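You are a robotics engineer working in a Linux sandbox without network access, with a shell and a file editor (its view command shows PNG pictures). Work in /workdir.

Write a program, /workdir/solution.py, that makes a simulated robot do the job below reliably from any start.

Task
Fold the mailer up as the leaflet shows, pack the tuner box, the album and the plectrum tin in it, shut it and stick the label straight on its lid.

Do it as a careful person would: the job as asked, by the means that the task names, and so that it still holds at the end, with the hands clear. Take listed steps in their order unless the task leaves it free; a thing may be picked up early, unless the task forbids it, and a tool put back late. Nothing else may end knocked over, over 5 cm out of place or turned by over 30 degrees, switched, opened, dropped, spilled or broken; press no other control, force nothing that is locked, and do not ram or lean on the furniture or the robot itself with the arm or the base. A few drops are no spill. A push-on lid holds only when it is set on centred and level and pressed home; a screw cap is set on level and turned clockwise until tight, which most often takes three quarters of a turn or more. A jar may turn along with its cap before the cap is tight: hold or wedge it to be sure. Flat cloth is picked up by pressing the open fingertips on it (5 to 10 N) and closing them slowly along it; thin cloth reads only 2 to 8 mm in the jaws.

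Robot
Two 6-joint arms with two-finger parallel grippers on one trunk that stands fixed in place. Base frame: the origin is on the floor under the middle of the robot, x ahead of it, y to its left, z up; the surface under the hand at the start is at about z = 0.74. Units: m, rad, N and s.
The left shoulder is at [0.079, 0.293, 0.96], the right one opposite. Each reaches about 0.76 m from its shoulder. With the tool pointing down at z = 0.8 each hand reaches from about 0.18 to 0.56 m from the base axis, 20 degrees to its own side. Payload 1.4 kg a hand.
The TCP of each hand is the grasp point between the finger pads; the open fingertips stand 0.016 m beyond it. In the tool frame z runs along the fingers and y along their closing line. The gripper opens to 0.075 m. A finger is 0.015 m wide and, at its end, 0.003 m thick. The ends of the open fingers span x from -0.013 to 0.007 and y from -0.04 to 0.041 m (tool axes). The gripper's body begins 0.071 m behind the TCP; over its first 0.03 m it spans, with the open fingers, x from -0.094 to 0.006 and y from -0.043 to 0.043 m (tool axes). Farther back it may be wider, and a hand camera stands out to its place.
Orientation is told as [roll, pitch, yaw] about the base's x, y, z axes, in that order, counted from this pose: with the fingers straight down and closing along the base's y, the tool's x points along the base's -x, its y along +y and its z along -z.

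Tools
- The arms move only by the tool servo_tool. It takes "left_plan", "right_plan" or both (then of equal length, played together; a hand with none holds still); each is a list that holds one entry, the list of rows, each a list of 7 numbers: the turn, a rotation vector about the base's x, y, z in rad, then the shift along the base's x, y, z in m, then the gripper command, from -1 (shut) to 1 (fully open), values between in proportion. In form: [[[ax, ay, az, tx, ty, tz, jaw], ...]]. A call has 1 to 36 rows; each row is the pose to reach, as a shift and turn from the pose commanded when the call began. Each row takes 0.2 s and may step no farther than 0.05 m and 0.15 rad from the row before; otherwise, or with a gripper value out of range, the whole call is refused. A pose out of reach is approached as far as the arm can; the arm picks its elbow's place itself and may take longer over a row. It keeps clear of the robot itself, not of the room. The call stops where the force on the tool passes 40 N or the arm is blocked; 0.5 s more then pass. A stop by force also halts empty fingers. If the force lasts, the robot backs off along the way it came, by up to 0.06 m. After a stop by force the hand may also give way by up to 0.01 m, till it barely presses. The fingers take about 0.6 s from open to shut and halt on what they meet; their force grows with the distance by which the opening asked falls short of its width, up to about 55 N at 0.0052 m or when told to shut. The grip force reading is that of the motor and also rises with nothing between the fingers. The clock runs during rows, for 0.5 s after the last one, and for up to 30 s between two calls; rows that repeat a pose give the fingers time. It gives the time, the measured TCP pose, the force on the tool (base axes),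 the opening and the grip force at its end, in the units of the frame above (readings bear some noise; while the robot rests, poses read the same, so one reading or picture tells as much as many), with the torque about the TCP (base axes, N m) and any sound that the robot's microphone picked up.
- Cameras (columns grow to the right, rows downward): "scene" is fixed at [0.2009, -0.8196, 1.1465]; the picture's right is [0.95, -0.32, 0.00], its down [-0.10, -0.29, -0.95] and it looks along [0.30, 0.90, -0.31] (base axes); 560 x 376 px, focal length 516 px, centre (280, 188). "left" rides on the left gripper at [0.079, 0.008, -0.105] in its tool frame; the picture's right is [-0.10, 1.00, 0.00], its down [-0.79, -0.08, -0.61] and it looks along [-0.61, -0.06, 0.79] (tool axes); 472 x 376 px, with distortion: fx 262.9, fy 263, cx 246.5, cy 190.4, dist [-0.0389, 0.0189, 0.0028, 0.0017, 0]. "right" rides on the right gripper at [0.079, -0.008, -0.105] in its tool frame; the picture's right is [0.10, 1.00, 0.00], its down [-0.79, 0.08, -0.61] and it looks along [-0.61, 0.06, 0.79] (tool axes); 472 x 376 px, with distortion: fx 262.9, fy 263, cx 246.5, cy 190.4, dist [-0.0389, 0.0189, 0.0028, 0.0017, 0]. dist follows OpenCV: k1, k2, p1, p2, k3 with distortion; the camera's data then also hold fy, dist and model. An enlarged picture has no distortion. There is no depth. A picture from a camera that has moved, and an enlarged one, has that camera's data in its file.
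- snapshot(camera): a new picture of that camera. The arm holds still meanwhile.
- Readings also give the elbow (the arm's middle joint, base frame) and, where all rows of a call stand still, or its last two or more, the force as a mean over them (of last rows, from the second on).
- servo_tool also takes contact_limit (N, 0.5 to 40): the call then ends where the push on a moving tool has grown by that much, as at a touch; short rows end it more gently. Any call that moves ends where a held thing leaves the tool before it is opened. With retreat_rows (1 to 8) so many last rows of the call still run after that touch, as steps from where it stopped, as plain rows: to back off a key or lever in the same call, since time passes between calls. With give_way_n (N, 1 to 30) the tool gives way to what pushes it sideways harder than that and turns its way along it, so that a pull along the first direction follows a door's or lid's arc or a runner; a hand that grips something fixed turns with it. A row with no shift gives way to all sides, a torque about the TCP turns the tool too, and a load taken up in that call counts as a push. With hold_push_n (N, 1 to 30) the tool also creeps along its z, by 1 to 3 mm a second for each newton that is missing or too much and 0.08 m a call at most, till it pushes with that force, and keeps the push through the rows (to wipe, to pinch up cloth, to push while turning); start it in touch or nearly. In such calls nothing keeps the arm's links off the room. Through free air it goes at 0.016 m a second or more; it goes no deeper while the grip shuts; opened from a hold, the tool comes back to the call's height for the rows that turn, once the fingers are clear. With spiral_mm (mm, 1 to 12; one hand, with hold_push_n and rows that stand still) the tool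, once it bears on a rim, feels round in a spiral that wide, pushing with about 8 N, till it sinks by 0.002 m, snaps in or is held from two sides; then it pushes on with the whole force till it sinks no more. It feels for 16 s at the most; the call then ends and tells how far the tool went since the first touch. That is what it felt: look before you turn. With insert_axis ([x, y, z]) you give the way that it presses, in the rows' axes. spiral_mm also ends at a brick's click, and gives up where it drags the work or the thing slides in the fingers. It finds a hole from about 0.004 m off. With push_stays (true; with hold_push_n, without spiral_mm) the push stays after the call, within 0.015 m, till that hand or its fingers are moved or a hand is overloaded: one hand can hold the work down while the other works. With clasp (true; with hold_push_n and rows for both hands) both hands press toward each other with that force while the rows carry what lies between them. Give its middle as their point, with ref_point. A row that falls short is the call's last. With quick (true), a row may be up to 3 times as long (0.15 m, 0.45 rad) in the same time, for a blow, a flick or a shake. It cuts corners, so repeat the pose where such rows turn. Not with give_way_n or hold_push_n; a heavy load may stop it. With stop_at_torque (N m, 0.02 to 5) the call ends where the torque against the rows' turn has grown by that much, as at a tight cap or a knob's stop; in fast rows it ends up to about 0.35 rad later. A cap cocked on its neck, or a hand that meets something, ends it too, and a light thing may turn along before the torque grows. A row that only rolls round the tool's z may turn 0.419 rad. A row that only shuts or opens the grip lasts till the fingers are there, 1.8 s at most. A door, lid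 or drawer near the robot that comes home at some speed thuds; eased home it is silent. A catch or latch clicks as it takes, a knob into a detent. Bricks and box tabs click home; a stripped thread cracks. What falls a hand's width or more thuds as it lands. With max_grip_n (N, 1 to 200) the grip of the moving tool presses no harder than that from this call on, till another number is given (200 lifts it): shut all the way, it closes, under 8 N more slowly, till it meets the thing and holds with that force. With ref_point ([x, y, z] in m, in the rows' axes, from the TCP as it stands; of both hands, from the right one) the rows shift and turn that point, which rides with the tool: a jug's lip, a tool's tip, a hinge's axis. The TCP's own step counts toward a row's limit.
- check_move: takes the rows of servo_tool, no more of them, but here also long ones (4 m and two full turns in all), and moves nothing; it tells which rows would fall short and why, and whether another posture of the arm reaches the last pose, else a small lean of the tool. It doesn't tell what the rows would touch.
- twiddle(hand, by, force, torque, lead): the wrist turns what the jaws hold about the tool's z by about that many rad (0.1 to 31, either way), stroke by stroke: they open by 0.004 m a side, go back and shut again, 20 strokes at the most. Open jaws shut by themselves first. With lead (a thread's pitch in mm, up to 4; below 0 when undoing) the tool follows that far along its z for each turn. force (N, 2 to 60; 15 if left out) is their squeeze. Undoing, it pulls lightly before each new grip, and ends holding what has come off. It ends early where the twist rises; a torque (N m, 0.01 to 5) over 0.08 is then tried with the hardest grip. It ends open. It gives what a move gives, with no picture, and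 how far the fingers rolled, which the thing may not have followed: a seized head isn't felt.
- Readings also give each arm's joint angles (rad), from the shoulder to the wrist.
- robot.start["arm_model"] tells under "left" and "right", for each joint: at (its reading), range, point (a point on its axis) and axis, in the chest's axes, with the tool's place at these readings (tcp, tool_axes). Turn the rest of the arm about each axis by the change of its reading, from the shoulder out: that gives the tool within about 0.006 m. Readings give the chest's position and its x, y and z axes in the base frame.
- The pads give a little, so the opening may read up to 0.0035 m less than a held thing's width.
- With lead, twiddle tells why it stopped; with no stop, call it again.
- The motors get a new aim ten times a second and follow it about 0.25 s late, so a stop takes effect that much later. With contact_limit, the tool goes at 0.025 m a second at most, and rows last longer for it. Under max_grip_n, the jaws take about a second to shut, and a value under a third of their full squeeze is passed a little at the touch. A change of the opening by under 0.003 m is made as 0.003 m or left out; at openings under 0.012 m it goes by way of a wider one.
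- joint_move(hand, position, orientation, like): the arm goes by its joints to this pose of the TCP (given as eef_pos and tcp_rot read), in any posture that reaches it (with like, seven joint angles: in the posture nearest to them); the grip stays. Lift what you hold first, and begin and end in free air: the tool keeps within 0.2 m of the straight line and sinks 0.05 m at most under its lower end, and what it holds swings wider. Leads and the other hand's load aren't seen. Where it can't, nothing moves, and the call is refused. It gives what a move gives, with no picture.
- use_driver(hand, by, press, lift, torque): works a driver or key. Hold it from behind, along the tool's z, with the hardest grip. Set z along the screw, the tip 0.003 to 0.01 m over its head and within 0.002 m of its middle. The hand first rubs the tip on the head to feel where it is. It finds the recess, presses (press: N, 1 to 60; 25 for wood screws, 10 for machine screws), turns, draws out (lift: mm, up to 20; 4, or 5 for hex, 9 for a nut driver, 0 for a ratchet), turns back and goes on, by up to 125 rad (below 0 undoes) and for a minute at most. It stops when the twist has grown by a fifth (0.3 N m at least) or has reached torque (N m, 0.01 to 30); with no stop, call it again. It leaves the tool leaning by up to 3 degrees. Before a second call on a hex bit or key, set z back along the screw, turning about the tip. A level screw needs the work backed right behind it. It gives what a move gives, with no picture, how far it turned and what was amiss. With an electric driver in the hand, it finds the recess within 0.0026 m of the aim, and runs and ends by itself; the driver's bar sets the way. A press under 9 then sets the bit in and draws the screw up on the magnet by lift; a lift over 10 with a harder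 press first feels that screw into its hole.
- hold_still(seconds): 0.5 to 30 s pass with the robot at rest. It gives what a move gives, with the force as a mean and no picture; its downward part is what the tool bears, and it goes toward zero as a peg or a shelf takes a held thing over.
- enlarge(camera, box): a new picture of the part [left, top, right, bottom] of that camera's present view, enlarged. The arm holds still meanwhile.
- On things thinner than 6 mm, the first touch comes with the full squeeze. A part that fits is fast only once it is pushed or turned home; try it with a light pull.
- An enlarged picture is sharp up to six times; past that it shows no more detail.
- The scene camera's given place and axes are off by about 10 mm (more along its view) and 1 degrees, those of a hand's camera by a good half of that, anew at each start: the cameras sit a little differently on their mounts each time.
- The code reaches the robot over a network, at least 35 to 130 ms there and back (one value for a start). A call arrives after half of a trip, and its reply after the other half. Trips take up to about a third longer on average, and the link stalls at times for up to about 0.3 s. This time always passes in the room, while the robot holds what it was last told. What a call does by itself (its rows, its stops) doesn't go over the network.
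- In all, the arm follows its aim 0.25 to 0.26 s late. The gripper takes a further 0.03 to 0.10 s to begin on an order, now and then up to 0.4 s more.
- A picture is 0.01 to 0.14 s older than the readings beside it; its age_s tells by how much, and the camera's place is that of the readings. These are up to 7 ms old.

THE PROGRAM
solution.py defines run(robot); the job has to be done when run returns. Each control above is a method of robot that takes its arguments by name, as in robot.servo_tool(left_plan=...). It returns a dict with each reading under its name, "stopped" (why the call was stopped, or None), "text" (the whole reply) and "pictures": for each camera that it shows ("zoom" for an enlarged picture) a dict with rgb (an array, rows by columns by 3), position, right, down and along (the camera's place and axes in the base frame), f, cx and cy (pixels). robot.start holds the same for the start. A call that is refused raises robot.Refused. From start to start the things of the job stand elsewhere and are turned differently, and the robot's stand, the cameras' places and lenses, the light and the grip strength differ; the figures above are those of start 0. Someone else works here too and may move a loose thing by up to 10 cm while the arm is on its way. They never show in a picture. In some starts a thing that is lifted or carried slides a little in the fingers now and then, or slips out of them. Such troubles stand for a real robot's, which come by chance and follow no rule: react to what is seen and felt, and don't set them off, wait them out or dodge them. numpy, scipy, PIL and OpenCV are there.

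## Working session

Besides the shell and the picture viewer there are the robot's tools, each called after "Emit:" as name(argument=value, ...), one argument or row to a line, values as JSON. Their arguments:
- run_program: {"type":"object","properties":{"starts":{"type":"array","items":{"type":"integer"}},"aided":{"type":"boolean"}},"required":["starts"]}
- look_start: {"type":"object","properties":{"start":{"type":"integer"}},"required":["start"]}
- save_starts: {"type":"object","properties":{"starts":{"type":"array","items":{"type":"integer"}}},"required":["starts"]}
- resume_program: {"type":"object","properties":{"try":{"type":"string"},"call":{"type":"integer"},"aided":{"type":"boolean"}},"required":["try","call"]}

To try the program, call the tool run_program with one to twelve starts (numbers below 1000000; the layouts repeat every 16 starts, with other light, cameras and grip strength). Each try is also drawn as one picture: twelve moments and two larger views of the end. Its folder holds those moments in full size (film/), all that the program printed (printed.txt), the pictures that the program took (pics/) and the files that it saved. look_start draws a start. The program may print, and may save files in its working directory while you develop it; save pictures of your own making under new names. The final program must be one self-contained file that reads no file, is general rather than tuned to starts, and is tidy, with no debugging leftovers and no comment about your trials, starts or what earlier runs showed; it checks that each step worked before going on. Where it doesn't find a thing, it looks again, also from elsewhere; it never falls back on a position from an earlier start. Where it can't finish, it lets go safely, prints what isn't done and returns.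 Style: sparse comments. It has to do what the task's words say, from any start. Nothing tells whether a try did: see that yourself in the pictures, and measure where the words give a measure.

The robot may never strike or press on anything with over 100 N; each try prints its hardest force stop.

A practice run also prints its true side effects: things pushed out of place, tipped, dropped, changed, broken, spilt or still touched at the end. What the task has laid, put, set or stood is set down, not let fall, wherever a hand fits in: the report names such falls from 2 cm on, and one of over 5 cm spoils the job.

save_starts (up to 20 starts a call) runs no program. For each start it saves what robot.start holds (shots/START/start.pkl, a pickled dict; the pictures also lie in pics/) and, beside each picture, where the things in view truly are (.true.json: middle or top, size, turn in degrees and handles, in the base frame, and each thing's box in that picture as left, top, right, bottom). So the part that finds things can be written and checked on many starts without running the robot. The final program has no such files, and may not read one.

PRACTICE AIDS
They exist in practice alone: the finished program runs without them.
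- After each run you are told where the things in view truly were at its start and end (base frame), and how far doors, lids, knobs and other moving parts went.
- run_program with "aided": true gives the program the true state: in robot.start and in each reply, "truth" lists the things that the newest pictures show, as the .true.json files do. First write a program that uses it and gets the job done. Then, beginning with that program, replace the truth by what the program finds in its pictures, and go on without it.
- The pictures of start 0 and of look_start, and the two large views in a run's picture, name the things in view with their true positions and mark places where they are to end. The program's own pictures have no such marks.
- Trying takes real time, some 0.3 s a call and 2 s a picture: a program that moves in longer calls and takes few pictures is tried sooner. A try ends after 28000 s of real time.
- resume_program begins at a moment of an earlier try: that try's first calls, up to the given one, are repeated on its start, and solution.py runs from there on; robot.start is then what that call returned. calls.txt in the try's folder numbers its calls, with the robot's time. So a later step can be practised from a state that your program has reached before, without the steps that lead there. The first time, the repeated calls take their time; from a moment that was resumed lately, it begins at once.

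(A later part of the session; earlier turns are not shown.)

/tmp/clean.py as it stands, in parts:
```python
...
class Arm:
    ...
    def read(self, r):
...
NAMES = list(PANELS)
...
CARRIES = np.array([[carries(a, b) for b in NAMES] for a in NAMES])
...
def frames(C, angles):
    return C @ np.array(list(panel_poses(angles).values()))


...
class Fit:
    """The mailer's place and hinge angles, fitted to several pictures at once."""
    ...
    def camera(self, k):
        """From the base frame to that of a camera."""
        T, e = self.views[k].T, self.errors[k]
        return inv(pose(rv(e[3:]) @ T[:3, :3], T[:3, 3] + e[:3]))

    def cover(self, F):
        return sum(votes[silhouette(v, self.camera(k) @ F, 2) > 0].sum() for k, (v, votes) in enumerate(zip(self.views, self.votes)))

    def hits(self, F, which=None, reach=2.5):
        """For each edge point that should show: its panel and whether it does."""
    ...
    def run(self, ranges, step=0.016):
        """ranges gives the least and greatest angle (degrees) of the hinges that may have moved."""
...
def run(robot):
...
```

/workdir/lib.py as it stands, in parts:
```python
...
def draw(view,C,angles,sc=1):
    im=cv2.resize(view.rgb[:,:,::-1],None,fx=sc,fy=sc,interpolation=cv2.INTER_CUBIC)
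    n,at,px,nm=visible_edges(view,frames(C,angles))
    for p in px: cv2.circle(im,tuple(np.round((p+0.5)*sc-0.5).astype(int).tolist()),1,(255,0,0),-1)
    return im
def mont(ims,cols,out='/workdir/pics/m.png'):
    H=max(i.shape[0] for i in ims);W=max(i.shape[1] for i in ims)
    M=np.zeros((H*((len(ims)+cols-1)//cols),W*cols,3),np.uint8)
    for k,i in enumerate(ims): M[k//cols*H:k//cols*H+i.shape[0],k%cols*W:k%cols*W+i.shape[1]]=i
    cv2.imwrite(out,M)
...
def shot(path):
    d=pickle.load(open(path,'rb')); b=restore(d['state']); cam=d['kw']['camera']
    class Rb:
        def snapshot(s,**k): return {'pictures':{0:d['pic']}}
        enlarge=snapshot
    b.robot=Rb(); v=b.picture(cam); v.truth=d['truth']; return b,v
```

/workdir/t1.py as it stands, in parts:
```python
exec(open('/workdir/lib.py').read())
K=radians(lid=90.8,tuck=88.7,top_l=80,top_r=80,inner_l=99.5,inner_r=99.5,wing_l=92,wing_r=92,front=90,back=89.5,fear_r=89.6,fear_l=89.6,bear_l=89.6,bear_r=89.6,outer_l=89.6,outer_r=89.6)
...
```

```bash
cd /workdir; sed -n 1,175p src/job.py; grep -n "def front_ear_plan" -A50 src/folds.py; ls runs/102_start130 runs/102_start130/pics | head -80
```

```text
class Job(Label):
    """The steps of the job. Each begins and ends with the hands clear, so that it can be done over."""

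    def expect(self, **angles):
        self.angles.update(radians(**angles))

    def lock(self, **angles):
        self.expect(**angles)
        self.locked |= set(angles)

    def finish(self, *arms):
        self.park(*arms)
        self.look(0.012, **self.loose)

    def open_off(self, arm, opening=0.03, back=0.06):
        self.move({arm: [Way(push=NO_PUSH), Way(), Way()] * bool(arm.push.any()) + [Way(opening=opening)]}, hold=2)
        arm.lever = np.zeros(3)
        self.move({arm: Way(shift(arm.goal, -back * arm.goal[:3, 2]))})

    def steady(self, holder, *plans):
        """Takes the front wall and stands it upright; holds the mailer down by it if the other hand has plans."""
        plan = self.steady_plan(holder, np.vstack([NOTHING] + [p.swept() for p in plans]))
        self.approach(plan)
        self.follow(plan, (1, 2))
        self.move({holder: Way()}, hold=3)
        require(holder.width > 0.0008, "the front wall was missed")
        before = self.frame("front")
        if "front" in self.locked:
            holder.lever = holder.goal[:3, :3].T @ (0.04 * self.way(1, 0) + 0.06 * Z)
        else:
            self.expect(front=FRONT)
        self.move({holder: Way(self.frame("front") @ inv(before) @ holder.goal, push=-STEADY * Z * bool(plans), speed=0.008)})
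        if plans:
            holder.rest()
            self.move({holder: Way()})

    def take_station(self, edge=0.0):
        """Slides the mailer by its front wall to where it is handiest."""
        goal = self.best_station(self.edge - edge)
        distance, angle = gap(self.M, goal)
        if distance < 0.016 and angle < 5 * D:
            return
        arm = self.right if self.M[1, 3] < 0.04 else self.left
        self.steady(arm)
        for _ in range(3):
            self.move({arm: Way(goal @ inv(self.M) @ arm.goal, speed=0.012)})
            self.M = goal
            self.look(0.016)
            distance, angle = gap(self.M, goal)
            if distance < 0.009 and angle < 3 * D:
                break
        self.open_off(arm)
        self.park(arm)
        self.look(front=(66, 99))

    def prise_front(self):
        """Lifts the front wall's edge off the table; the left hand stays on the mailer."""
        L, R = self.left, self.right
        prise = self.prise_plan(R, "front", (-0.129, -0.06), (-1, 0), 33)
        swept = np.vstack([prise.swept(), self.front_plan(R, 12).swept(slice(0, 11))])
        for _ in range(4):
            if self.degrees("front") < 5.5:
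                self.take_edge(prise)
            hold = self.plan_hold(L, [(0.03, 0.02), (0.03, 0.05)], self.things(front=90 * D), swept, self.way(-1, 0) * 5)
            self.hold(hold)
            if self.degrees("front") < 5.5:
                self.move({R: Way(push=self.way(1, 0) * 12 - 26 * Z), L: Way(push=self.way(-1, 0) * 5 - HOLD * Z)})
                self.move({R: Way()}, hold=2, max_grip_n=18)
                for way in self.roll_edge(prise):
                    if R.width > 0.05:
                        self.move({R: way})
                        self.move({R: Way()}, max_grip_n=25)
                self.work(R, [Way(push=-HOLD * Z)])
                self.leave_edge(R)
                self.look(0.004, front=(0, 30))
            if self.degrees("front") >= 5.5:
                return hold
            self.let_up(hold)
        raise Failed("the front wall stays flat")

    def raise_front(self):
        L, R = self.left, self.right
        self.loose = dict(front=(0, 105), fear_l=(-24, 9), fear_r=(-24, 9))
        if self.degrees("front") > 76:
            return
        hold = self.prise_front()
        plan = self.front_plan(R, self.degrees("front"), self.occupied(L))
        poses = self.approach(plan)
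        self.land(R, poses[1])
        T = shift(poses[2], self.way(1, 0) * 0.002)
        T[2, 3] = R.at[2, 3] - 0.002
        self.move({R: Way(T, speed=0.004)})
        self.follow(plan, range(2, 11), 0.006)
        self.move({R: Way()}, hold=3)
        require(R.width > 0.0008, "the front wall was missed")
        self.let_up(hold)
        self.park(L)
        self.follow(plan, range(11, 16), 0.005)
        self.robot.hold_still(seconds=20)
        self.follow(plan, (14, 13, 12, 11))
        self.open_off(R)
        self.expect(front=87)
        self.finish(R)
        require(self.degrees("front") > 70, "the front wall doesn't stand")

    def lift_wing(self, plan):
        """Tips the mailer by its front wall, so that a fingertip gets under the lid's wing."""
        L, R = self.left, self.right
        poses = self.approach(plan)
        self.land(L, poses[1])
        down = R.goal
        self.move({R: Way(turn(self.way(1, 0), down[:3, 3], 1.5 * D) @ turn(self.way(0, 1), self.spot(0.316, 0), 7 * D) @ down, speed=0.01)})
        T = poses[2].copy()
        T[2, 3] = L.at[2, 3] - 0.001
        self.move({L: Way(T, speed=0.005)})
        self.move({R: Way(down, speed=0.01)})
        self.open_off(R, 0.02)

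    def raise_back(self):
        L, R = self.left, self.right
        self.loose = dict(back=(0, 105), lid=(-15, 24), wing_l=(-24, 24), bear_l=(-24, 9), bear_r=(-24, 9))
        if self.degrees("back") > 45:
            return
        self.take_station(0.05)
        plan = self.back_plan(L)
        swing = np.vstack([self.things(back=a * D) for a in (10, 45, 70, 90, 104)])
        hold = self.plan_hold(R, [(-0.01, 0.0), (-0.02, -0.015), (-0.028, -0.005)], swing, plan.swept(slice(0, 12)), self.way(1, 0) * 2)
        self.steady(R)
        self.lift_wing(plan)
        self.hold(hold, 15)
        before = self.M
        self.look(back=(0, 18), wing_l=(0, 30))
        plan.poses = [self.M @ inv(before) @ T for T in plan.poses]
        self.follow(plan, range(3, 11))
        self.move({L: Way()}, hold=3)
        require(L.width > 0.0008, "the lid's wing was missed")
        self.expect(back=105, wing_l=0)
        self.follow(plan, (11, 12))
        self.let_up(hold)
        self.park(R)
        self.follow(plan, range(13, 17))
        self.robot.hold_still(seconds=30)
        self.follow(plan, (15, 14, 13, 12, 17), 0.01, False)
        self.open_off(L, 0.06, 0.07)
        self.expect(back=87, lid=0)
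        self.finish(L)
        require(self.degrees("back") > 55, "the back wall doesn't stand")

    def bend_front_ears(self):
        self.take_station()
        L, R = arms = self.left, self.right
        first = self.front_ear_plan(L, self.front_ear_plan(R).swept(slice(2, 3)))
        plans = {L: first, R: self.front_ear_plan(R, first.swept(slice(6, 7)))}
        for a in arms:
            self.approach(plans[a])
            self.follow(plans[a], [1])
        self.move({a: Way(plans[a].poses[2], 0.0) for a in arms}, hold=3)
        require(all(a.width > 0.0008 for a in arms), "a front ear was missed")
        for a, back in ((L, (8, 7, 6)), (R, (8, 7))):
            self.follow(plans[a], range(3, 10))
            self.robot.hold_still(seconds=4)
            self.follow(plans[a], back)
        self.move({L: Way(opening=0.024), R: Way(opening=0.036)}, hold=2)
        self.move({a: Way(shift(a.goal, -0.05 * a.goal[:3, 2])) for a in arms})
        self.expect(fear_l=88, fear_r=88)
        self.finish(*arms)
        return min(self.degrees("fear_l"), self.degrees("fear_r"))

    def fold_front_ears(self):
        """An ear that stands out would stop its side wall from rising."""
        self.loose = dict(front=(66, 96), fear_l=(-15, 111), fear_r=(-15, 111))
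        require(self.bend_front_ears() > 78 or self.bend_front_ears() > 72, "the front ears aren't in")

97:    def front_ear_plan(self, arm, other=NOTHING):
98-        """Takes a front ear by its edge and bends it round."""
99-        k, ear = arm.side, "fear_" + NAME[arm.side]
100-        grasp = (ear, (-0.099, k * 0.146), (1, 0), -k)
101-        now, front = self.degrees(ear), min(self.degrees("front"), 88)
102-        aims = [self.pinch(*grasp, {}, 0.035, back) for back in (0.05, 0.0)]
103-        aims += [self.pinch(*grasp, radians(**{ear: max(a, now)}, front=front), other=other) for a in (now, 20, 45, 70, 92, 112, 132, 152)]
104-        return self.plan(arm, [aims], 1)
105-
106-    def slip_under(self, under, length):
107-        """The aims that bring a fingertip down on the table and along it to where `under` has it."""
108-        under.at[2] = TABLE
109-        back = -length * unit(under.leans[1][1] * [1, 1, 0])
110-        return [Aim(under.at + back + up * Z, under.on, under.leans, under.opening, things=self.things(), touch=not up) for up in (0.035, 0)] + [under]
111-
112-    def side_grip(self, panel, k, s, angles, place, slant, opening, force=(0, 0), dip=0, on=0):
113-        """The aim for fingers astride a flap of the back wall or lid; force is (along the back wall, across it)."""
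114-        push = self.frame("back", **angles)[:3, :3] @ [-force[0], 0, force[1]]
115-        along = (np.sin(slant * D), -k * np.cos(slant * D))
116-        return self.pinch(panel, (place[0], k * place[1]), along, s, angles, opening, push=push, on=on, firm=6 if opening else 20, dip=dip * D)
117-
118-    def back_plan(self, arm):
119-        """Slides a finger under a lid wing, swings lid and back wall up, takes the wing and bends them over."""
120-        k, wing, choices = arm.side, "wing_" + NAME[arm.side], []
121-        for s in (-1, 1):
122-            def aim(a, place, slant, dip=0, opening=0.024, force=(0, 2.5), bent=8, on=1):
123-                return self.side_grip(wing, k, s, radians(back=a, lid=min(a, 2), **{wing: bent}), place, slant, opening, force, dip, on)
124-            aims = self.slip_under(aim(0, (0.187, 0.107), 30, 36, 0.05, (0, 0), 0), 0.06)
125-            aims += [aim(*key) for key in ((14, (0.187, 0.106), 30, 28, 0.045), (23, (0.185, 0.105), 28, 18, 0.035), (35, (0.182, 0.105), 20, 10, 0.03),
126-                                           (48, (0.18, 0.106), 5, 3), (65, (0.178, 0.109), -18), (85, (0.176, 0.113), -32), (105, (0.176, 0.116), -32))]
127-            aims += [aim(105, (0.176, 0.118), -32, 0, 0.0, (4, 2.2), bent, 0) for bent in (5, -24)]
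128-            aims += [aim(a, (0.176, 0.118), -32, 0, 0.0, (ramp(a, [105, 145], [7, 5]), ramp(a, [120, 150], [2.2, 8])), 0, 0) for a in (105, 120, 132, 142, 151)]
129-            aims.append(aim(90, (0.176, 0.118), -32, 0, 0.0, (0, 0), 0, 0))
130-            choices.append(aims)
131-        return self.plan(arm, choices, 4)
132-
133-    def back_ear_plan(self, arm, other=NOTHING):
134-        """Pushes a back ear round with the shut fingertips."""
135-        k, ear = arm.side, "bear_" + NAME[arm.side]
136-        now, aims = self.degrees(ear), []
137-        for a, away, up in ((now, 0.016, 0.03), (now, 0.016, 0), (now, 0, 0), *[(a, 0, 0) for a in range(19, 160, 14) if a > now + 8]):
138-            angles = radians(**{ear: a})
139-            T = self.frame(ear, **angles)
140-            n, out = T[:3, 2], k * T[:3, 1]
141-            lean = self.way(ramp(a, [15, 120], [0, 0.55]), -k * ramp(a, [40, 140], [0.85, 0.3]), -1)
142-            camera = self.way(-1, -k * ramp(a, [15, 110], [0, 1.2]))
143-            aims.append(Aim(app(T, [0.1, k * 0.146, -0.005 - away]) + up * unit(Z + out), leans=[(Z, lean, 6), (X, unit(camera - lean * (camera @ lean)), 3)],
144-                            push=n * 1.2 * (not away), things=self.things(**angles), other=other, touch=not away, room=0.008 if away else 0.025))
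145-        return self.plan(arm, [aims], 3)
146-
147-    def upright_plan(self, arm):
runs/102_start130:
calls.txt
film
film.png
log.txt
pics
printed.txt
s01.state
s02.state
s03.state
s04.state
s05.state
shot0003.pkl
shot0006.pkl
shot0009.pkl
shot0011.pkl
shot0013.pkl
shot0015.pkl
shot0017.pkl
shot0020.pkl
shot0022.pkl
shot0024.pkl
shot0026.pkl
shot0028.pkl
shot0030.pkl
shot0033.pkl
shot0036.pkl
shot0038.pkl
shot0040.pkl
shot0043.pkl
shot0044.pkl
shot0048.pkl
shot0067.pkl
shot0085.pkl
shot0086.pkl
shot0087.pkl
shot0091.pkl
shot0114.pkl
shot0115.pkl
shot0116.pkl
shot0122.pkl
shot0149.pkl
shot0150.pkl
shot0151.pkl
shot0155.pkl
shot0173.pkl
shot0174.pkl
shot0175.pkl
shot0179.pkl
shot0186.pkl
shot0204.pkl
shot0205.pkl
shot0218.pkl
shot0219.pkl
shot0220.pkl
shot0225.pkl
shot0231.pkl
shot0244.pkl
shot0245.pkl
shot0246.pkl
shot0250.pkl
shot0255.pkl
shot0267.pkl
shot0268.pkl
shot0269.pkl
shot0273.pkl
shot0279.pkl
shot0291.pkl
shot0292.pkl
shot0293.pkl
shot0297.pkl
shot0302.pkl
shot0303.pkl
shot0304.pkl
shot0308.pkl
shot0309.pkl
shot0310.pkl
shot0314.pkl
shot0320.pkl
shot0332.pkl
```

```bash
cd /workdir; cat lib.py; sed -n 1,330p src/world.py
```

```text
import pickle,glob,os,sys,json,time
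for _n in open('/workdir/srcs').read().split(): exec(open('/workdir/'+_n).read())
np.set_printoptions(suppress=True,linewidth=200,precision=2)
def log(*a): print(*a)
def draw(view,C,angles,sc=1):
    im=cv2.resize(view.rgb[:,:,::-1],None,fx=sc,fy=sc,interpolation=cv2.INTER_CUBIC)
    n,at,px,nm=visible_edges(view,frames(C,angles))
    for p in px: cv2.circle(im,tuple(np.round((p+0.5)*sc-0.5).astype(int).tolist()),1,(255,0,0),-1)
    return im
def mont(ims,cols,out='/workdir/pics/m.png'):
    H=max(i.shape[0] for i in ims);W=max(i.shape[1] for i in ims)
    M=np.zeros((H*((len(ims)+cols-1)//cols),W*cols,3),np.uint8)
    for k,i in enumerate(ims): M[k//cols*H:k//cols*H+i.shape[0],k%cols*W:k%cols*W+i.shape[1]]=i
    cv2.imwrite(out,M)
def sketch(items,M,views=('top','side','front'),S=900,W=400,H=380,label=''):
    """items: list of ('arm',arm,q,width) / ('box',M,angles) / ('pts',P)"""
    out=[]
    for vw in views:
        A={'top':np.array([[0,-1,0],[-1,0,0]]),'side':np.array([[1,0,0],[0,0,-1]]),'front':np.array([[0,-1,0],[0,0,-1]])}[vw]
        c={'top':[0.04,0,0],'side':[0.03,0,0.16],'front':[0,0,0.16]}[vw]
        im=np.full((H,W,3),255,np.uint8)
        px=lambda P:np.round(((app(inv(M),P)-c)@A.T*S+[W/2,H/2])*16).astype(np.int32)
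        for it in items:
            if it[0]=='box':
                for n,T in panel_poses(it[2]).items():
                    o=PANELS[n][3]; cv2.polylines(im,[px(app(it[1]@T,np.c_[o,0*o[:,0]+MID]))],True,(0,140,200),1,cv2.LINE_AA,4)
            elif it[0]=='pts':
                for p in px(it[1]): cv2.circle(im,tuple((p//16).tolist()),0,(90,90,90),-1)
            else:
                h,l=it[1].solids(it[2],it[3])
                for s in h+l[2:]: cv2.polylines(im,[cv2.convexHull(px(s))],True,(200,0,0) if it[1].side>0 else (0,130,0),1,cv2.LINE_AA,4)
        cv2.putText(im,label,(3,14),0,0.45,(0,0,0)); cv2.rectangle(im,(0,0),(W-1,H-1),(150,150,150)); out.append(im)
    return out
def offline(start=3):
    class Rb: pass
    r=Rb(); r.start=pickle.load(open(f'/workdir/shots/{start}/start.pkl','rb'))
    return globals().get('Job',World)(r)
def pshow(p,M):
    for a,T,c,q in zip(p.aims,p.poses,p.costs,p.Q):
        R=M[:3,:3].T@T[:3,:3]
        print('  at',(app(inv(M),a.at)*1000).round(0),'z',R[:,2],'x',R[:,0],'cost %.1f'%c,'q',(q/D).round(0))
def shot(path):
    d=pickle.load(open(path,'rb')); b=restore(d['state']); cam=d['kw']['camera']
    class Rb:
        def snapshot(s,**k): return {'pictures':{0:d['pic']}}
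        enlarge=snapshot
    b.robot=Rb(); v=b.picture(cam); v.truth=d['truth']; return b,v


class Failed(Exception):
    """A step could not be done."""


def require(condition, trouble):
    if not condition:
        raise Failed(trouble)


STAND = np.array(slab(-0.12, 0.15, -0.42, 0.42, 0.835) + slab(-0.12, 0.15, -0.42, 0.42, 0.895))


class World(Body):
    """The robot with its cameras and what it knows of the mailer."""

    def __init__(self, robot):
        super().__init__(robot)
        self.M = None  # the mailer's floor on the table
        self.angles = dict.fromkeys(PANELS, 0.0)
        self.locked = set()  # the hinges that can no longer move
        self.loose = {}  # the ranges of the hinges that the present step may move
        self.scene_fix = np.zeros(6)
        self.lenses = {c: self.view_of(c, pic) for c, pic in robot.start["pictures"].items()}

    def picture(self, camera, box=None):
        r = self.robot.snapshot(camera=camera) if box is None else self.robot.enlarge(camera=camera, box=box)
        return self.view_of(camera, next(iter(r["pictures"].values())))

    def view_of(self, camera, pic):
        view = View(pic)
        view.arm = self.arms.get(camera)
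        view.nominal = view.T
        if view.arm:
            view.on_hand, view.width = inv(view.arm.reported) @ view.T, view.arm.width
            view.q = view.arm.q - view.arm.zero
        self.place_view(view)
        return view

    def place_view(self, view):
        arm = view.arm
        view.T = arm.chain.fk(view.q + arm.zero) @ nudge(view.on_hand, arm.mount) if arm else nudge(view.nominal, self.scene_fix)
        view.blocked[:] = 0
        for a in self.arms.values():
            hand, links = a.solids()
            block(view, hand[:-2] if a is arm else hand + links, 5)
        if not arm:
            block(view, [STAND])

    def zoom(self, camera, points, margin=0.02):
        """An enlarged picture that takes in these points; None if the camera faces elsewhere."""
        full, arm = self.lenses[camera], self.arms.get(camera)
        Q = app(inv(arm.at @ nudge(full.on_hand, arm.mount) if arm else nudge(full.nominal, self.scene_fix)), np.array(points))
        px = full.project(Q)
        shown = (Q[:, 2] > 0.03) & np.all((px > 0) & (px < full.size), 1)
        if shown.mean() < 0.25:
            return None
        px = px[shown]
        half = np.ptp(px, axis=0) / 2 + margin / Q[shown, 2].mean() * full.f[0]
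        half = min(max(np.max(half / full.size), 0.085), 0.5) * full.size
        mid = np.clip((px.max(0) + px.min(0)) / 2, half, full.size - half)
        return self.picture(camera, None if half[0] > 0.45 * full.size[0] else [int(v) for v in (*(mid - half), *(mid + half))])

    def views(self, points, margin=0.03):
        return [v for v in (self.zoom(c, points, margin) for c in self.lenses) if v]

    def look(self, step=0.008, **ranges):
        """Brings the mailer's place and angles up to date; ranges are those of the hinges that may have moved."""
        reach = [self.corners(**{n: r[k] * D for n, r in ranges.items()}) for k in (0, 1)]
        fit = Fit(self.views(np.vstack(reach + [self.corners()])), self.M, self.angles, self.locked).run(ranges, step)
        if fit.share < 0.5:
            wide = Fit([self.picture(c) for c in self.lenses], self.M, self.angles, self.locked)
            wide.search_round()
            fit = max(fit, wide.run(ranges), key=lambda f: f.share)
        self.M, self.angles = fit.M, fit.angles
        return fit

    def corners(self, **angles):
        return np.vstack([app(T, P) for T, P in zip(frames(self.M, {**self.angles, **angles}), OUTLINES)])

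    def calibrate(self, sights):
        """Joint zero errors of both arms and the blank's place, from hand pictures of the flat blank."""
        M0 = self.M

        def unpack(x):
            return nudge(M0, [x[0], x[1], x[2], 0, 0, x[3]]), {self.left: x[4:10], self.right: x[10:16]}

        weights = []
        for view, C, cov in sights:
            tip = app(inv(C) @ inv(view.on_hand), [0, 0, -0.1])
            G = np.block([[np.eye(3), np.cross(np.eye(3), tip)], [np.zeros((3, 3)), np.eye(3)]])
            noise = G @ np.diag([0.0008] * 3 + [0.003] * 3) ** 2 @ G.T
            weights.append(np.linalg.cholesky(np.linalg.inv(cov + noise)).T)
        scale = np.r_[0.05, 0.05, 0.001, 0.2, [0.025] * 12, [0.004] * 6]

        def mount(arm, x):
            turned = x[16:19] if arm is self.left else x[19:22]
            m = arm.mount + np.r_[0, 0, 0, turned]
            m[:3] -= np.cross(turned, [0, 0, 0.13])
            return m

        def res(x):
            M, zero = unpack(x)
            e = []
            for (view, C, _), W in zip(sights, weights):
                T = view.arm.chain.fk(view.q + zero[view.arm]) @ nudge(view.on_hand, mount(view.arm, x))
                E = inv(C) @ inv(T) @ M
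                e.append(W @ np.r_[E[:3, 3], logr(E[:3, :3])])
            return np.r_[np.concatenate(e), x / scale]
        r = least_squares(res, np.zeros(22), loss="soft_l1", x_scale=scale)
        self.M, zero = unpack(r.x)
        return zero, {a: mount(a, r.x) for a in zero}

    def survey(self):
        """Finds the blank and calibrates the arms and cameras on it."""
        L, R = self.left, self.right
        self.move({a: Way(self.home(a), 0.075) for a in (L, R)})
        sights, views = [], {L: [], R: []}
        for a in (R, L):
            self.move({a: Way(tool([-0.25, -0.25 * a.side, -1], [-1, 0.35 * a.side, 0], [0.35, 0.04 * a.side, 0.93]))})
            views[a].append(self.picture(a.name))
            view = views[a][0]
            a.mount = fit_mount(views[a])
            self.place_view(view)
            C, cov, share = fit_view(view, inv(view.T) @ find_blank(view), {})
            if share > 0.4:
                sights.append((view, C, cov))
            self.move({a: Way(self.home(a))})
        require(sights, "the blank was not found")
        M = sights[0][0].T @ sights[0][1]
        self.M = pose(rv(Z * np.arctan2(M[1, 0], M[0, 0])), [*M[:2, 3], TABLE])
        for a in (R, L):
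            s = a.side
            for z, x, p in (([0.1, -0.2, -1], [-1, 0.1, 0], [0.03, 0.10, 0.10]), ([0.3, -0.3, -1], [-0.1, 1, 0], [0.0, -0.03, 0.10]),
                            ([0.5, -0.6, -1], [0.4, 1, 0], [0.1, 0.02, 0.13]), ([0, -0.7, -1], [-1, 0.2, 0], [0.06, 0.03, 0.10]),
                            ([-0.1, 0.1, -1], [-0.5, -1, 0], [0.0, 0.16, 0.11])):
                flip = [1, s, 1]
                place = app(self.M, np.multiply(p, flip))
                place[:2] = max(place[0], 0.33), s * max(s * place[1], -0.05)
                T = tool(np.multiply(z, flip), np.multiply(x, flip), place)
                if a.chain.ik(T, margin=0.08)[1] > 1e-3:
                    continue
                self.move({a: Way(T)})
                view = self.picture(a.name)
                views[a].append(view)
                C, cov, share = fit_view(view, inv(view.T) @ self.M, {})
                if share < 0.5:
                    C, cov, share = fit_view(view, inv(view.T) @ find_blank(view), {})
                if share > 0.45:
                    sights.append((view, C, cov))
            self.move({a: Way(self.home(a))})
            a.mount = fit_mount(views[a])
        zero, mount = self.calibrate(sights)
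        for a in (L, R):
            a.zero, a.mount = zero[a], mount[a]
            a.read(self.reply)
            a.rest()
        self.calibrate_scene()

    def calibrate_scene(self):
        view = self.zoom("scene", self.corners(), 0.04)
        best = (0, None)
        for C0 in (inv(view.T) @ self.M, inv(view.T) @ find_blank(view)):
            C, _, share = fit_view(view, C0, {}, sigma=(0.03, 0.03))
            best = max(best, (share, C), key=lambda b: b[0])
        if best[0] > 0.3:
            E = inv(view.nominal) @ self.M @ inv(best[1])
            self.scene_fix = np.r_[E[:3, 3], logr(E[:3, :3])]

    def home(self, a):
        return tool([0, 0, -1], [-1, 0.3 * a.side, 0], [0.33, 0.27 * a.side, 0.95])
```

```bash
cd /workdir; cat src/fit.py; sed -n 220,250p runs/102_start130/calls.txt | cut -c1-200
```

```text
def on_table(M, x):
    """M shifted along the base's x and y and turned about its own middle."""
    return pose(rv(Z * x[2]) @ M[:3, :3], M[:3, 3] + [x[0], x[1], 0])


class Fit:
    """The mailer's place and hinge angles, fitted to several pictures at once."""

    def __init__(self, views, M, angles, locked=()):
        self.views, self.M, self.angles, self.locked = views, M, dict(angles), locked
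        self.M0, self.angles0 = M, dict(angles)
        self.errors = np.zeros((len(views), 6))  # of each camera's place
        self.votes = []
        for v in views:
            card, table = card_mask(v)
            votes = (1.4 * card - 0.6 * table - 0.4) * (v.blocked == 0)
            w, h = v.size // 2
            scale = np.linalg.norm(v.T[:3, 3] - M[:3, 3]) / v.f[0] / 0.005
            self.votes.append(cv2.resize(votes[:2 * h, :2 * w], (w, h), interpolation=cv2.INTER_AREA) * (2 * scale) ** 2)

    def camera(self, k):
        """From the base frame to that of a camera."""
        T, e = self.views[k].T, self.errors[k]
        return inv(pose(rv(e[3:]) @ T[:3, :3], T[:3, 3] + e[:3]))

    def cover(self, F):
        return sum(votes[silhouette(v, self.camera(k) @ F, 2) > 0].sum() for k, (v, votes) in enumerate(zip(self.views, self.votes)))

    def hits(self, F, which=None, reach=2.5):
        """For each edge point that should show: its panel and whether it does."""
        found = []
        for k, v in enumerate(self.views):
            panel, _, px, normal = visible_edges(v, self.camera(k) @ F, which)
            seen, ok = find_steps(v, px, normal, reach)
            found.append(np.c_[panel, ok & (np.linalg.norm(seen - px, axis=1) < reach - 0.3)])
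        return np.vstack(found).T

    def search_place(self, step):
        P = frames(np.eye(4), self.angles)
        moves = [np.multiply(m, [1, 1, 6]) for m in np.array(list(np.ndindex(3, 3, 3))) - 1 if 0 < np.abs(m).sum() < 3]
        best = self.cover(self.M @ P)
        while step > 0.002:
            score, M = max(((self.cover(M @ P), M) for M in (on_table(self.M, step * m) for m in moves)), key=lambda c: c[0])
            if score > best:
                best, self.M = score, M
            else:
                step /= 2

    def search_round(self):
        """A coarse search, for a mailer that has been moved far."""
        P = frames(np.eye(4), self.angles)
        places = [on_table(self.M, np.subtract(m, (4, 4, 3)) * [0.035, 0.035, 0.2]) for m in np.ndindex(9, 9, 7)]
        self.M = self.M0 = max(places, key=lambda M: self.cover(M @ P))

    def search_angle(self, name, low, high):
        which, scores = CARRIES[NAMES.index(name)], []
        trials = np.arange(low, high + 1, 3) * D
        for a in trials:
            F = frames(self.M, {**self.angles, name: a})
            scores.append(0.3 * self.cover(F) + np.sum(self.hits(F, which, 3.5)[1] - 0.35) - 3 * abs(a - self.angles0[name]))
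        self.angles[name] = self.angles0[name] = trials[np.argmax(np.convolve(np.pad(scores, 1, "edge"), [1, 2, 1], "valid"))]

    def refine(self, reaches, loose, place=0.03):
        """Least squares on the edges; loose gives the doubt in each angle."""
        n, views = len(NAMES), self.views
        doubts = [([0.003] * 3 + [0.006] * 3) if v.arm else ([0.001] * 3 + [0.001] * 3) for v in views]
        sigma = np.r_[place, place, 8 * place, [1e-5 if m in self.locked else loose.get(m, 1.5 * D) for m in NAMES], np.ravel(doubts)]
        for reach in reaches:
            F = frames(self.M, self.angles)
            hinges = each(F, np.array([p[1] for p in PANELS.values()]))
            axes = np.einsum("nij,nj->ni", F[:, :3, :3], [p[2] for p in PANELS.values()])
            axes[0] = 0
            rows, misses = [], []
            for k, v in enumerate(views):
                C = self.camera(k)
                panel, at, px, normal = visible_edges(v, C @ F)
                seen, ok = find_steps(v, px, normal, reach)
                panel, P, px, seen, normal = panel[ok], each(F[panel[ok]], at[ok]), px[ok], seen[ok], normal[ok]
                g = np.stack([np.sum((v.project(app(C, P + 1e-5 * e)) - px) * normal, 1) / 1e-5 for e in (X, Y, Z)], 1)
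                J = np.zeros((len(P), len(sigma)))
                J[:, :2], J[:, 2] = g[:, :2], np.cross(P - self.M[:3, 3], g)[:, 2]
                J[:, 3:3 + n] = np.sum(np.cross(axes, P[:, None] - hinges) * g[:, None], 2) * CARRIES.T[panel]
                J[:, 3 + n + 6 * k:9 + n + 6 * k] = -np.c_[g, np.cross(P - v.T[:3, 3], g)]
                rows.append(J)
                misses.append(np.sum((seen - px) * normal, 1))
            J, miss = np.vstack(rows), np.concatenate(misses)
            E = self.M[:3, :3] @ self.M0[:3, :3].T
            x = np.r_[(self.M - self.M0)[:2, 3], np.arctan2(E[1, 0], E[0, 0]), [self.angles[m] - self.angles0[m] for m in NAMES], self.errors.ravel()]
            dx = np.zeros(len(x))
            for scale in (reach, reach / 2, reach / 4, reach / 4):
                w = 1 / (1 + ((miss - J @ dx) / scale) ** 2) ** 2 / (4 + (reach / 3) ** 2)
                H = J.T @ (J * w[:, None]) + np.diag(sigma ** -2.0)
                dx = np.linalg.solve(H, J.T @ (w * miss) - x / sigma ** 2)
            self.M, self.errors = on_table(self.M, dx), self.errors + dx[3 + n:].reshape(-1, 6)
            self.angles = {m: self.angles[m] + d for m, d in zip(NAMES, dx[3:])}
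        self.doubt = dict(zip(NAMES, np.sqrt(np.diag(np.linalg.inv(H)))[3:]))
        panel, ok = self.hits(frames(self.M, self.angles))
        self.share = ok.sum() / (len(ok) + 10)
        self.support = {m: ok[panel == k].sum() / (np.sum(panel == k) + 3) for k, m in enumerate(NAMES)}

    def run(self, ranges, step=0.016):
        """ranges gives the least and greatest angle (degrees) of the hinges that may have moved."""
        loose = {m: 6 * D for m in ranges}
        for reaches in ((14, 9, 6, 4), (6, 4, 3, 3)):
            if step:
                self.search_place(step)
            for m in sorted(set(ranges) - set(self.locked), key=NAMES.index):
                self.search_angle(m, *ranges[m])
            if step:
                self.search_place(step / 2)
            self.refine(reaches, loose)
            step = 0
        return self
220 459.3 s enlarge
221 472.6 s servo_tool
222 476.4 s servo_tool
223 477.2 s servo_tool
224 478.2 s servo_tool
225 478.4 s snapshot
226 480.5 s servo_tool
227 488.6 s servo_tool
228 492.5 s servo_tool
229 493.4 s servo_tool
230 494.3 s servo_tool
231 494.4 s snapshot
232 496.6 s servo_tool
233 498.2 s servo_tool
234 504.3 s servo_tool
235 508.9 s hold_still
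236 511.8 s servo_tool
237 517.4 s servo_tool
238 522.0 s hold_still
239 524.3 s servo_tool
240 525.7 s servo_tool
241 526.8 s servo_tool
242 532.0 s servo_tool
243 537.2 s servo_tool
244 537.4 s enlarge
245 537.5 s enlarge
246 537.6 s enlarge
247 546.7 s servo_tool
248 547.6 s servo_tool
249 548.4 s servo_tool
250 548.6 s snapshot
```

```bash
cd /workdir; cat > /tmp/e130.py <<'E'
exec(open('/workdir/lib.py').read())
ims=[]
vs=[]
for n in (244,245,246):
    b,v=shot(f'runs/102_start130/shot{n:04d}.pkl'); vs.append(v)
print({k:round(a/D) for k,a in b.angles.items()})
rng=dict(front=(66, 96), fear_l=(-15, 111), fear_r=(-15, 111))
f=Fit(vs,b.M,b.angles,b.locked).run(rng,0.012)
print({k:round(a/D) for k,a in f.angles.items()},f.share, f.support)
for k,v in enumerate(vs):
    ims.append(cv2.resize(v.rgb[:,:,::-1],None,fx=1.2,fy=1.2))
for k,v in enumerate(vs):
    ims.append(draw(v,f.camera(k)@f.M,f.angles,1.2))
mont(ims,3)
name='fear_r'
which=CARRIES[NAMES.index(name)]
for a in range(-15,112,6):
    F=frames(f.M,{**f.angles,name:a*D})
    h=f.hits(F,which,3.5)[1]
    print(a, round(0.3*f.cover(F),1), round(np.sum(h-0.35),1), len(h))
print(vs[0].truth)
E
python3 /tmp/e130.py
```

```text
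{'floor': 0, 'front': 86, 'back': 88, 'lid': 0, 'tuck': 0, 'outer_l': 0, 'top_l': 1, 'inner_l': 1, 'fear_l': 88, 'bear_l': -14, 'wing_l': 1, 'outer_r': 0, 'top_r': 0, 'inner_r': -1, 'fear_r': 88, 'bear_r': -14, 'wing_r': 0}
{'floor': 0, 'front': 84, 'back': 80, 'lid': -2, 'tuck': 1, 'outer_l': 0, 'top_l': 1, 'inner_l': 1, 'fear_l': 83, 'bear_l': -14, 'wing_l': 0, 'outer_r': 1, 'top_r': 0, 'inner_r': -1, 'fear_r': 1, 'bear_r': -14, 'wing_r': 0} 0.8442677269715043 {'floor': np.float64(0.7642276422764228), 'front': np.float64(0.8785046728971962), 'back': np.float64(0.03225806451612903), 'lid': np.float64(0.391304347826087), 'tuck': np.float64(0.896551724137931), 'outer_l': np.float64(0.94), 'top_l': np.float64(0.3333333333333333), 'inner_l': np.float64(0.970873786407767), 'fear_l': np.float64(0.6545454545454545), 'bear_l': np.float64(0.7333333333333333), 'wing_l': np.float64(0.9347826086956522), 'outer_r': np.float64(0.8888888888888888), 'top_r': np.float64(0.42857142857142855), 'inner_r': np.float64(0.968421052631579), 'fear_r': np.float64(0.576271186440678), 'bear_r': np.float64(0.88), 'wing_r': np.float64(0.9696969696969697)}
-15 3521.3 -22.2 89
-9 3531.9 -9.3 58
-3 3542.9 9.8 55
3 3550.6 16.4 56
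9 3551.4 -1.9 57
15 3551.3 -7.4 61
21 3551.4 -0.4 84
27 3551.2 0.9 89
33 3551.3 1.8 92
39 3551.3 0.5 93
45 3551.5 2.5 93
51 3551.5 -2.7 105
57 3551.7 -2.0 103
63 3551.8 0.5 90
69 3551.8 1.2 91
75 3551.8 5.5 93
81 3551.8 9.1 94
87 3551.8 16.8 109
93 3551.8 7.6 107
99 3551.8 -8.6 99
105 3551.8 -11.6 99
111 3551.8 -14.0 100
None
```

View /workdir/pics/m.png

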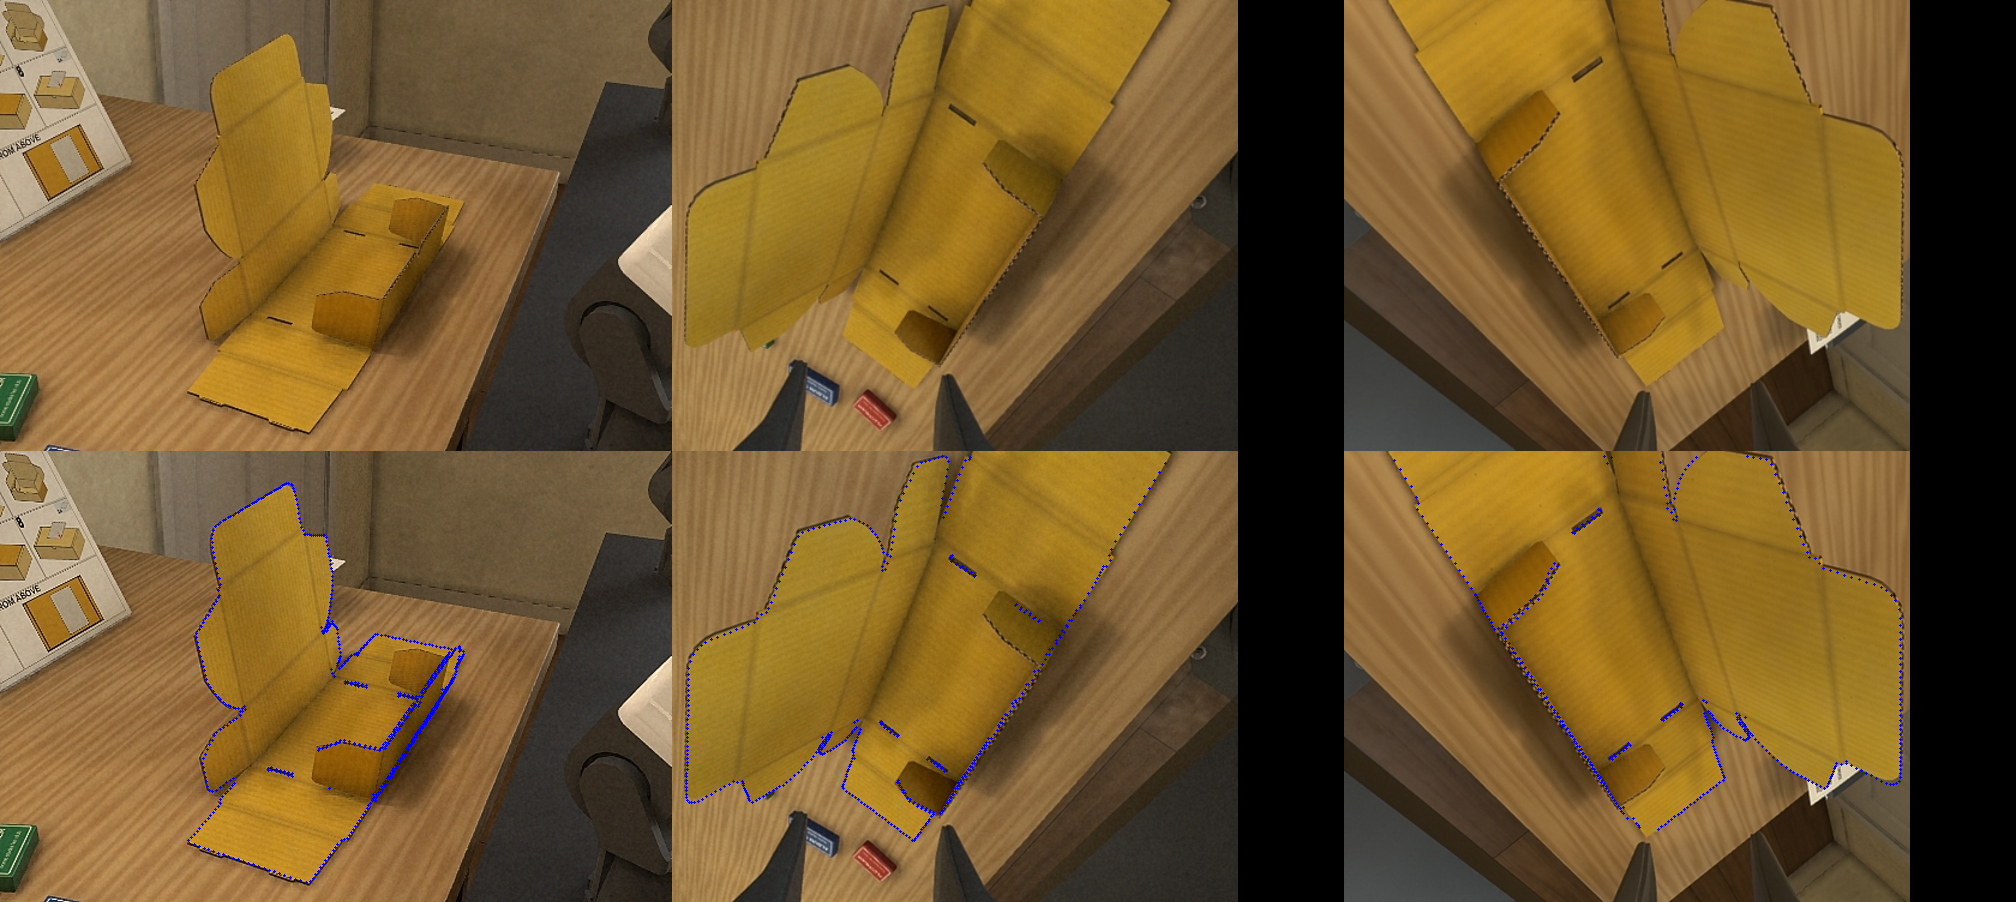

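```bash
cd /workdir; grep -B8 -A8 "thud" runs/102_start150/log.txt | cut -c1-220; for d in runs/102_start*; do echo $d $(grep -c . $d/calls.txt) $(grep -c '!!' $d/log.txt); done; grep -h '!!' runs/102_*/log.txt runs/101_*/log.txt | sed -E 's/call [0-9]+//; s/[0-9.]+/N/g' | sort | uniq -c | sort -rn
```

```text
  look 482 3 share 0.53 moved [1. 7.] 0.0 err outer_r 87/None(0.4)
  !! call 489 heard: click, click
  look 507 3 share 0.68 moved [ 2. -1.] 0.6 err outer_r 90/None(0.7) top_r 88/None(0.9) inner_r 91/None(0.0)
== 10 lock the right side | call 507 t 1042 | 
    plan put_plan l 0 [ 0  0  0 34]
  !! call 519 stopped: stopped in row 3 (left hand): the held thing left the tool; the commanded pose is now the measured one
    plan put_plan l 0 [ 0  0  0 34]
  !! call 539 stopped: stopped in row 6 (left hand): the held thing left the tool; the commanded pose is now the measured one
  !! call 539 heard: thud
    plan put_plan l 0 [ 0  0  0 73]
  look 572 3 share 0.67 moved [ 4. -6.] 0.8 err 
== 11 pack the tuner box | call 572 t 1155 | 
  look 599 3 share 0.67 moved [0. 0.] 0.0 err 
== 12 pack the album | call 599 t 1201 | 
    plan put_plan l 0 [ 0  0  1 41]
  look 625 3 share 0.67 moved [-0. -0.] -0.0 err 
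== 13 pack the plectrum tin | call 625 t 1245 | 
runs/102_start128 816 5
runs/102_start130 346 1
runs/102_start131 783 4
runs/102_start132 802 5
runs/102_start136 804 6
runs/102_start140 817 3
runs/102_start142 984 3
runs/102_start144 757 2
runs/102_start150 864 7
runs/102_start155 765 2
runs/102_start157 876 4
runs/102_start159 781 4
     42   !!  heard: click, click
     17   !!  stopped: stopped in row N (left hand): the held thing left the tool; the commanded pose is now the measured one
     14   !!  right hand out of reach, approached as far as the arm can: row N (row N: the arm would meet the robot's body; short by N m and N rad)
      8   !!  stopped: stopped in row N (left hand): the force on the tool passed its limit at N N (the readings are from after the stop); the commanded pose is now the mea
      7   !!  the right forearm leant on something, up to N N
      5   !!  stopped: stopped in row N (right hand): the held thing left the tool; the commanded pose is now the measured one
      4   !!  stopped: stopped in row N (right hand): the force on the tool passed its limit at N N (the readings are from after the stop); the commanded pose is now the me
      2   !!  stopped: stopped in row N (right hand): the force on the tool passed its limit at N N (the readings are from after the stop); the commanded pose is now the m
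      2   !!  left hand out of reach, approached as far as the arm can: row N (row N: the arm would meet the robot's body; short by N m and N rad)
      1   !!  stopped: stopped in row N (left hand): the force on the tool passed its limit at N N (the readings are from after the stop); the commanded pose is now the me
      1   !!  heard: thud
```

```bash
cd /workdir; sed -n 245,460p src/job.py; cat src/main.py; cat clean.sh
```

```text
    def press_top(self, arm, wall):
        """Presses the shut fingertips on top of a side wall, near its inner edge, so that its tabs go fully home."""
        top, inward, aim = pose(arm.goal[:3, :3], [*wall[:2], TABLE + 0.066]), self.way(0, -arm.side), 0.0025
        self.move({arm: [Way(opening=0.026), Way(), Way(shift(top, 0.012 * Z), speed=0.015), Way(opening=0.0)]}, hold=2)
        for tries_left in (3, 2, 1, 0):
            T = shift(top, aim * inward)
            self.land(arm, T)
            landed = (arm.at - top)[:3, 3] @ inward
            if landed > 0 or not tries_left:
                self.move({arm: Way(push=-8 * Z)}, hold=1)
                if arm.at[2, 3] > TABLE + 0.06:
                    self.move({arm: Way(push=-27 * Z)}, hold=2, again=0)
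                    break
            aim += -0.003 if landed > 0 else 0.001
            self.lift_off(arm, shift(T, 0.014 * Z))
        self.lift_off(arm, shift(T, 0.02 * Z))

    def fold_side(self, arm):
        holder, n = self.other(arm), NAME[arm.side]
        outer, top, inner = "outer_" + n, "top_" + n, "inner_" + n
        self.loose = {outer: (0, 93), top: (0, 102), inner: (0, 111)}
        self.take_station()
        begun = self.degrees(outer) > 30 and self.degrees(top) + self.degrees(inner) > 60
        plan = self.side_plan(arm, begun)
        if "back" in self.locked:
            self.steady(holder, plan)
        else:
            self.loose.update(back=(51, 99), lid=(-15, 24))
            upright = self.upright_plan(arm)
            self.steady(holder, plan, upright)
            self.stand_back(upright)
        self.approach(plan)
        clicks = self.clicks
        if not begun:
            self.get_under(plan)
            self.follow(plan, range(3, 9), 0.005)
            self.expect(**{outer: 87, top: 6, inner: 6})
            self.look(0.004, **{outer: (0, 93)})
            require(self.degrees(outer) > 55, "a side wall slipped off the finger")
        self.follow(plan, range(1 if begun else 9, len(plan.Q) - 3), 0.005)
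        self.expect(**{outer: 90, top: 77, inner: 101})
        self.press_top(arm, self.crimp_side(plan, clicks))
        self.lock(front=89, back=89.5, **{outer: 89.6, top: 88, inner: 91.5, "fear_" + n: 89.6, "bear_" + n: 89.6})
        self.open_off(holder)
        self.finish(holder, arm)

    def fold_tuck(self, arm):
        holder = self.other(arm)
        self.loose = dict(lid=(-24, 15), tuck=(0, 111))
        if self.degrees("tuck") > 50:
            return
        self.take_station()
        self.steady(holder, self.tuck_plan(arm))
        plan = self.tuck_plan(arm)
        self.approach(plan)
        self.follow(plan, (1, 2))
        self.move({arm: Way()}, hold=3)
        require(arm.width > 0.0008, "the tuck flap was missed")
        self.follow(plan, range(3, 9))
        self.robot.hold_still(seconds=5)
        self.follow(plan, (7, 6, 5, 9, 10))
        self.expect(tuck=66)
        self.park(arm)
        self.open_off(holder)
        self.finish(holder)
        require(self.degrees("tuck") > 50, "the tuck flap doesn't stay folded")

    def crimp_tuck(self, arm):
        self.loose = dict(lid=(-15, 24), tuck=(48, 111))
        plan = self.crimp_plan(arm)
        self.approach(plan)
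        self.follow(plan, range(1, 7), 0.005)
        self.robot.hold_still(seconds=3)
        self.follow(plan, (7, 8))
        self.expect(tuck=83)
        self.finish(arm)
        require(self.degrees("tuck") > 72, "the tuck flap doesn't stay folded")

    def fold_wing(self, arm):
        wing, holder = "wing_" + NAME[arm.side], self.other(arm)
        self.loose = {"lid": (-24, 24), wing: (-9, 129)}
        self.take_station()
        self.steady(holder, self.wing_plan(arm))
        plan = self.wing_plan(arm, (0, 0.007, 0.013, -0.006)[self.failures])
        self.approach(plan)
        self.follow(plan, range(1, 13), 0.006)
        self.robot.hold_still(seconds=3)
        self.follow(plan, [13])
        self.expect(**{wing: 95})
        self.park(arm)
        self.open_off(holder)
        self.finish(holder)
        require(self.degrees(wing) > 78, "a wing of the lid doesn't stay folded")

    def back_up(self, plan):
        """Sets the fingertips against the foot of the back wall, so that the mailer can't slide away."""
        arm, u = plan.arm, self.way(1, 0)
        _, down, near = self.approach(plan)
        self.land(arm, down)
        self.move({arm: Way(push=-2 * Z - 1.5 * u)})
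        for _ in range(4):
            short = (near - arm.at)[:3, 3] @ u
            if short < -0.001:
                self.move({arm: Way(shift(arm.goal, short * u), speed=0.003)})
        self.move({arm: Way(push=-10 * Z - 2.5 * u)})

    def ride_down(self, plan, early):
        """Follows the closing plan, making up for what the hand lags toward the back or sags."""
        arm, u, ahead, up = plan.arm, self.way(1, 0), 0.0, 0.0
        n = len(plan.Q)
        for k in range(1, n):
            self.move({arm: Way(shift(plan.poses[k], up * Z * (k < n - 3) - ahead * u), plan.aims[k].opening, plan.aims[k].push, 0.005)})
            off = (arm.at - plan.poses[k])[:3, 3]
            if (0 if early else n - 9) < k < n - 3:
                ahead = np.clip(ahead + 0.8 * (off @ u - np.clip(off @ u, -0.005, -0.001)), -0.008, 0.025)
                up = np.clip(up - 0.8 * (off[2] + (0 if early else 0.005)), 0, 0.012)

    def close_lid(self):
        self.loose = dict(lid=(-12, 96), tuck=(51, 111))
        if self.degrees("lid") < 66:
            if self.degrees("lid") < 30:
                self.take_station()
            pairs = []
            for arm in (self.left, self.right):
                stop = self.stop_plan(self.other(arm))
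                plan = self.close_plan(arm, stop.swept(slice(1, 2)))
                pairs.append((plan, self.stop_plan(stop.arm, plan.swept())))
            plan, stop = min(pairs, key=lambda p: p[0].cost + p[1].cost)
            arm = plan.arm
            self.back_up(stop)
            self.approach(plan)
            self.ride_down(plan, self.degrees("lid") >= 30)
            self.lift_off(arm, shift(arm.goal, 0.06 * Z))
            self.expect(lid=90, tuck=90)
            self.park(arm)
            self.let_up(stop)
            self.finish(stop.arm)
            require(self.degrees("lid") > 66, "the lid isn't shut")
        home = any(self.dab(self.left, [(-0.05, 0.0)], 0.0, force) < 0.006 for force in (12, 18, 24))
        self.expect(lid=90, tuck=89)
        self.finish(self.left)
        require(home and self.degrees("lid") > 77, "the lid isn't shut")
        self.lock(lid=90.8, tuck=88.7, wing_l=92, wing_r=92)
        self.look()

    def let_go(self):
        """Sets down what is carried, opens both hands and takes them away."""
        for arm in self.arms.values():
            if np.abs(arm.q - PARK).max() < 0.2 or self.peeled and arm is self.right:
                continue
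            arm.lever = np.zeros(3)
            self.move({arm: Way(push=NO_PUSH)})
            arm.rest(False)
            if arm is self.carrier:
                self.land(arm, pose(arm.goal[:3, :3], [*arm.goal[:2, 3], TABLE + 0.006]))
            self.move({arm: Way(opening=min(max(arm.width + 0.02, 0.03), 0.075))}, hold=2, max_grip_n=200)
            self.move({arm: Way(shift(arm.goal, 0.02 * Z - 0.04 * arm.goal[:3, 2]))})
        self.carrier = None
        self.park(self.left, *[self.right] * (not self.peeled))

    def attempt(self, step, *args):
        """Does a step, and does it over where it fails; gives the trouble that remains."""
        trouble = None
        for k in range(4):
            self.failures = k
            try:
                if trouble:
                    self.let_go()
                    if self.M is not None:
                        self.look(0.024, **self.loose)
                self.loose = {}
                return step(*args)
            except (Failed, self.robot.Refused, ArithmeticError, LookupError, ValueError) as e:
                trouble = e
        return trouble

    def steps(self):
        L, R = self.left, self.right
        return [("find the blank", self.survey), ("find the things", self.overview), ("make room", self.make_room),
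                ("raise the front wall", self.raise_front), ("raise the back wall", self.raise_back),
                ("fold the front ears in", self.fold_front_ears),
                ("fold the left back ear in", self.fold_back_ear, L), ("fold the right back ear in", self.fold_back_ear, R),
                ("lock the left side", self.fold_side, L), ("lock the right side", self.fold_side, R),
                ("pack the tuner box", self.pack, "tuner box", -0.043, 0.0), ("pack the album", self.pack, "album", -0.04, 0.018),
                ("pack the plectrum tin", self.pack, "plectrum tin", 0.046, 0.0),
                ("fold the tuck flap", self.fold_tuck, L), ("crease the tuck flap", self.crimp_tuck, L),
                ("fold the left wing", self.fold_wing, L), ("fold the right wing", self.fold_wing, R),
                ("shut the lid", self.close_lid), ("stick the label on", self.stick_label), ("smooth the label", self.smooth_label)]


def run(robot):
    job = Job(robot)
    steps = job.steps()
    for k, (_, step, *args) in enumerate(steps):
        trouble = job.attempt(step, *args)
        if trouble:
            job.peeled = False
            job.attempt(job.let_go)
            print("Stopped because %s. Not done: %s." % (trouble, ", ".join(s[0] for s in steps[k:])))
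            return
    print("The mailer is packed, shut and labelled.")
#!/bin/bash
cd /workdir; cat $(cat srcs | sed 's# src/dev.py##') > ${1:-solution.py}; python3 -m py_compile ${1:-solution.py}
```

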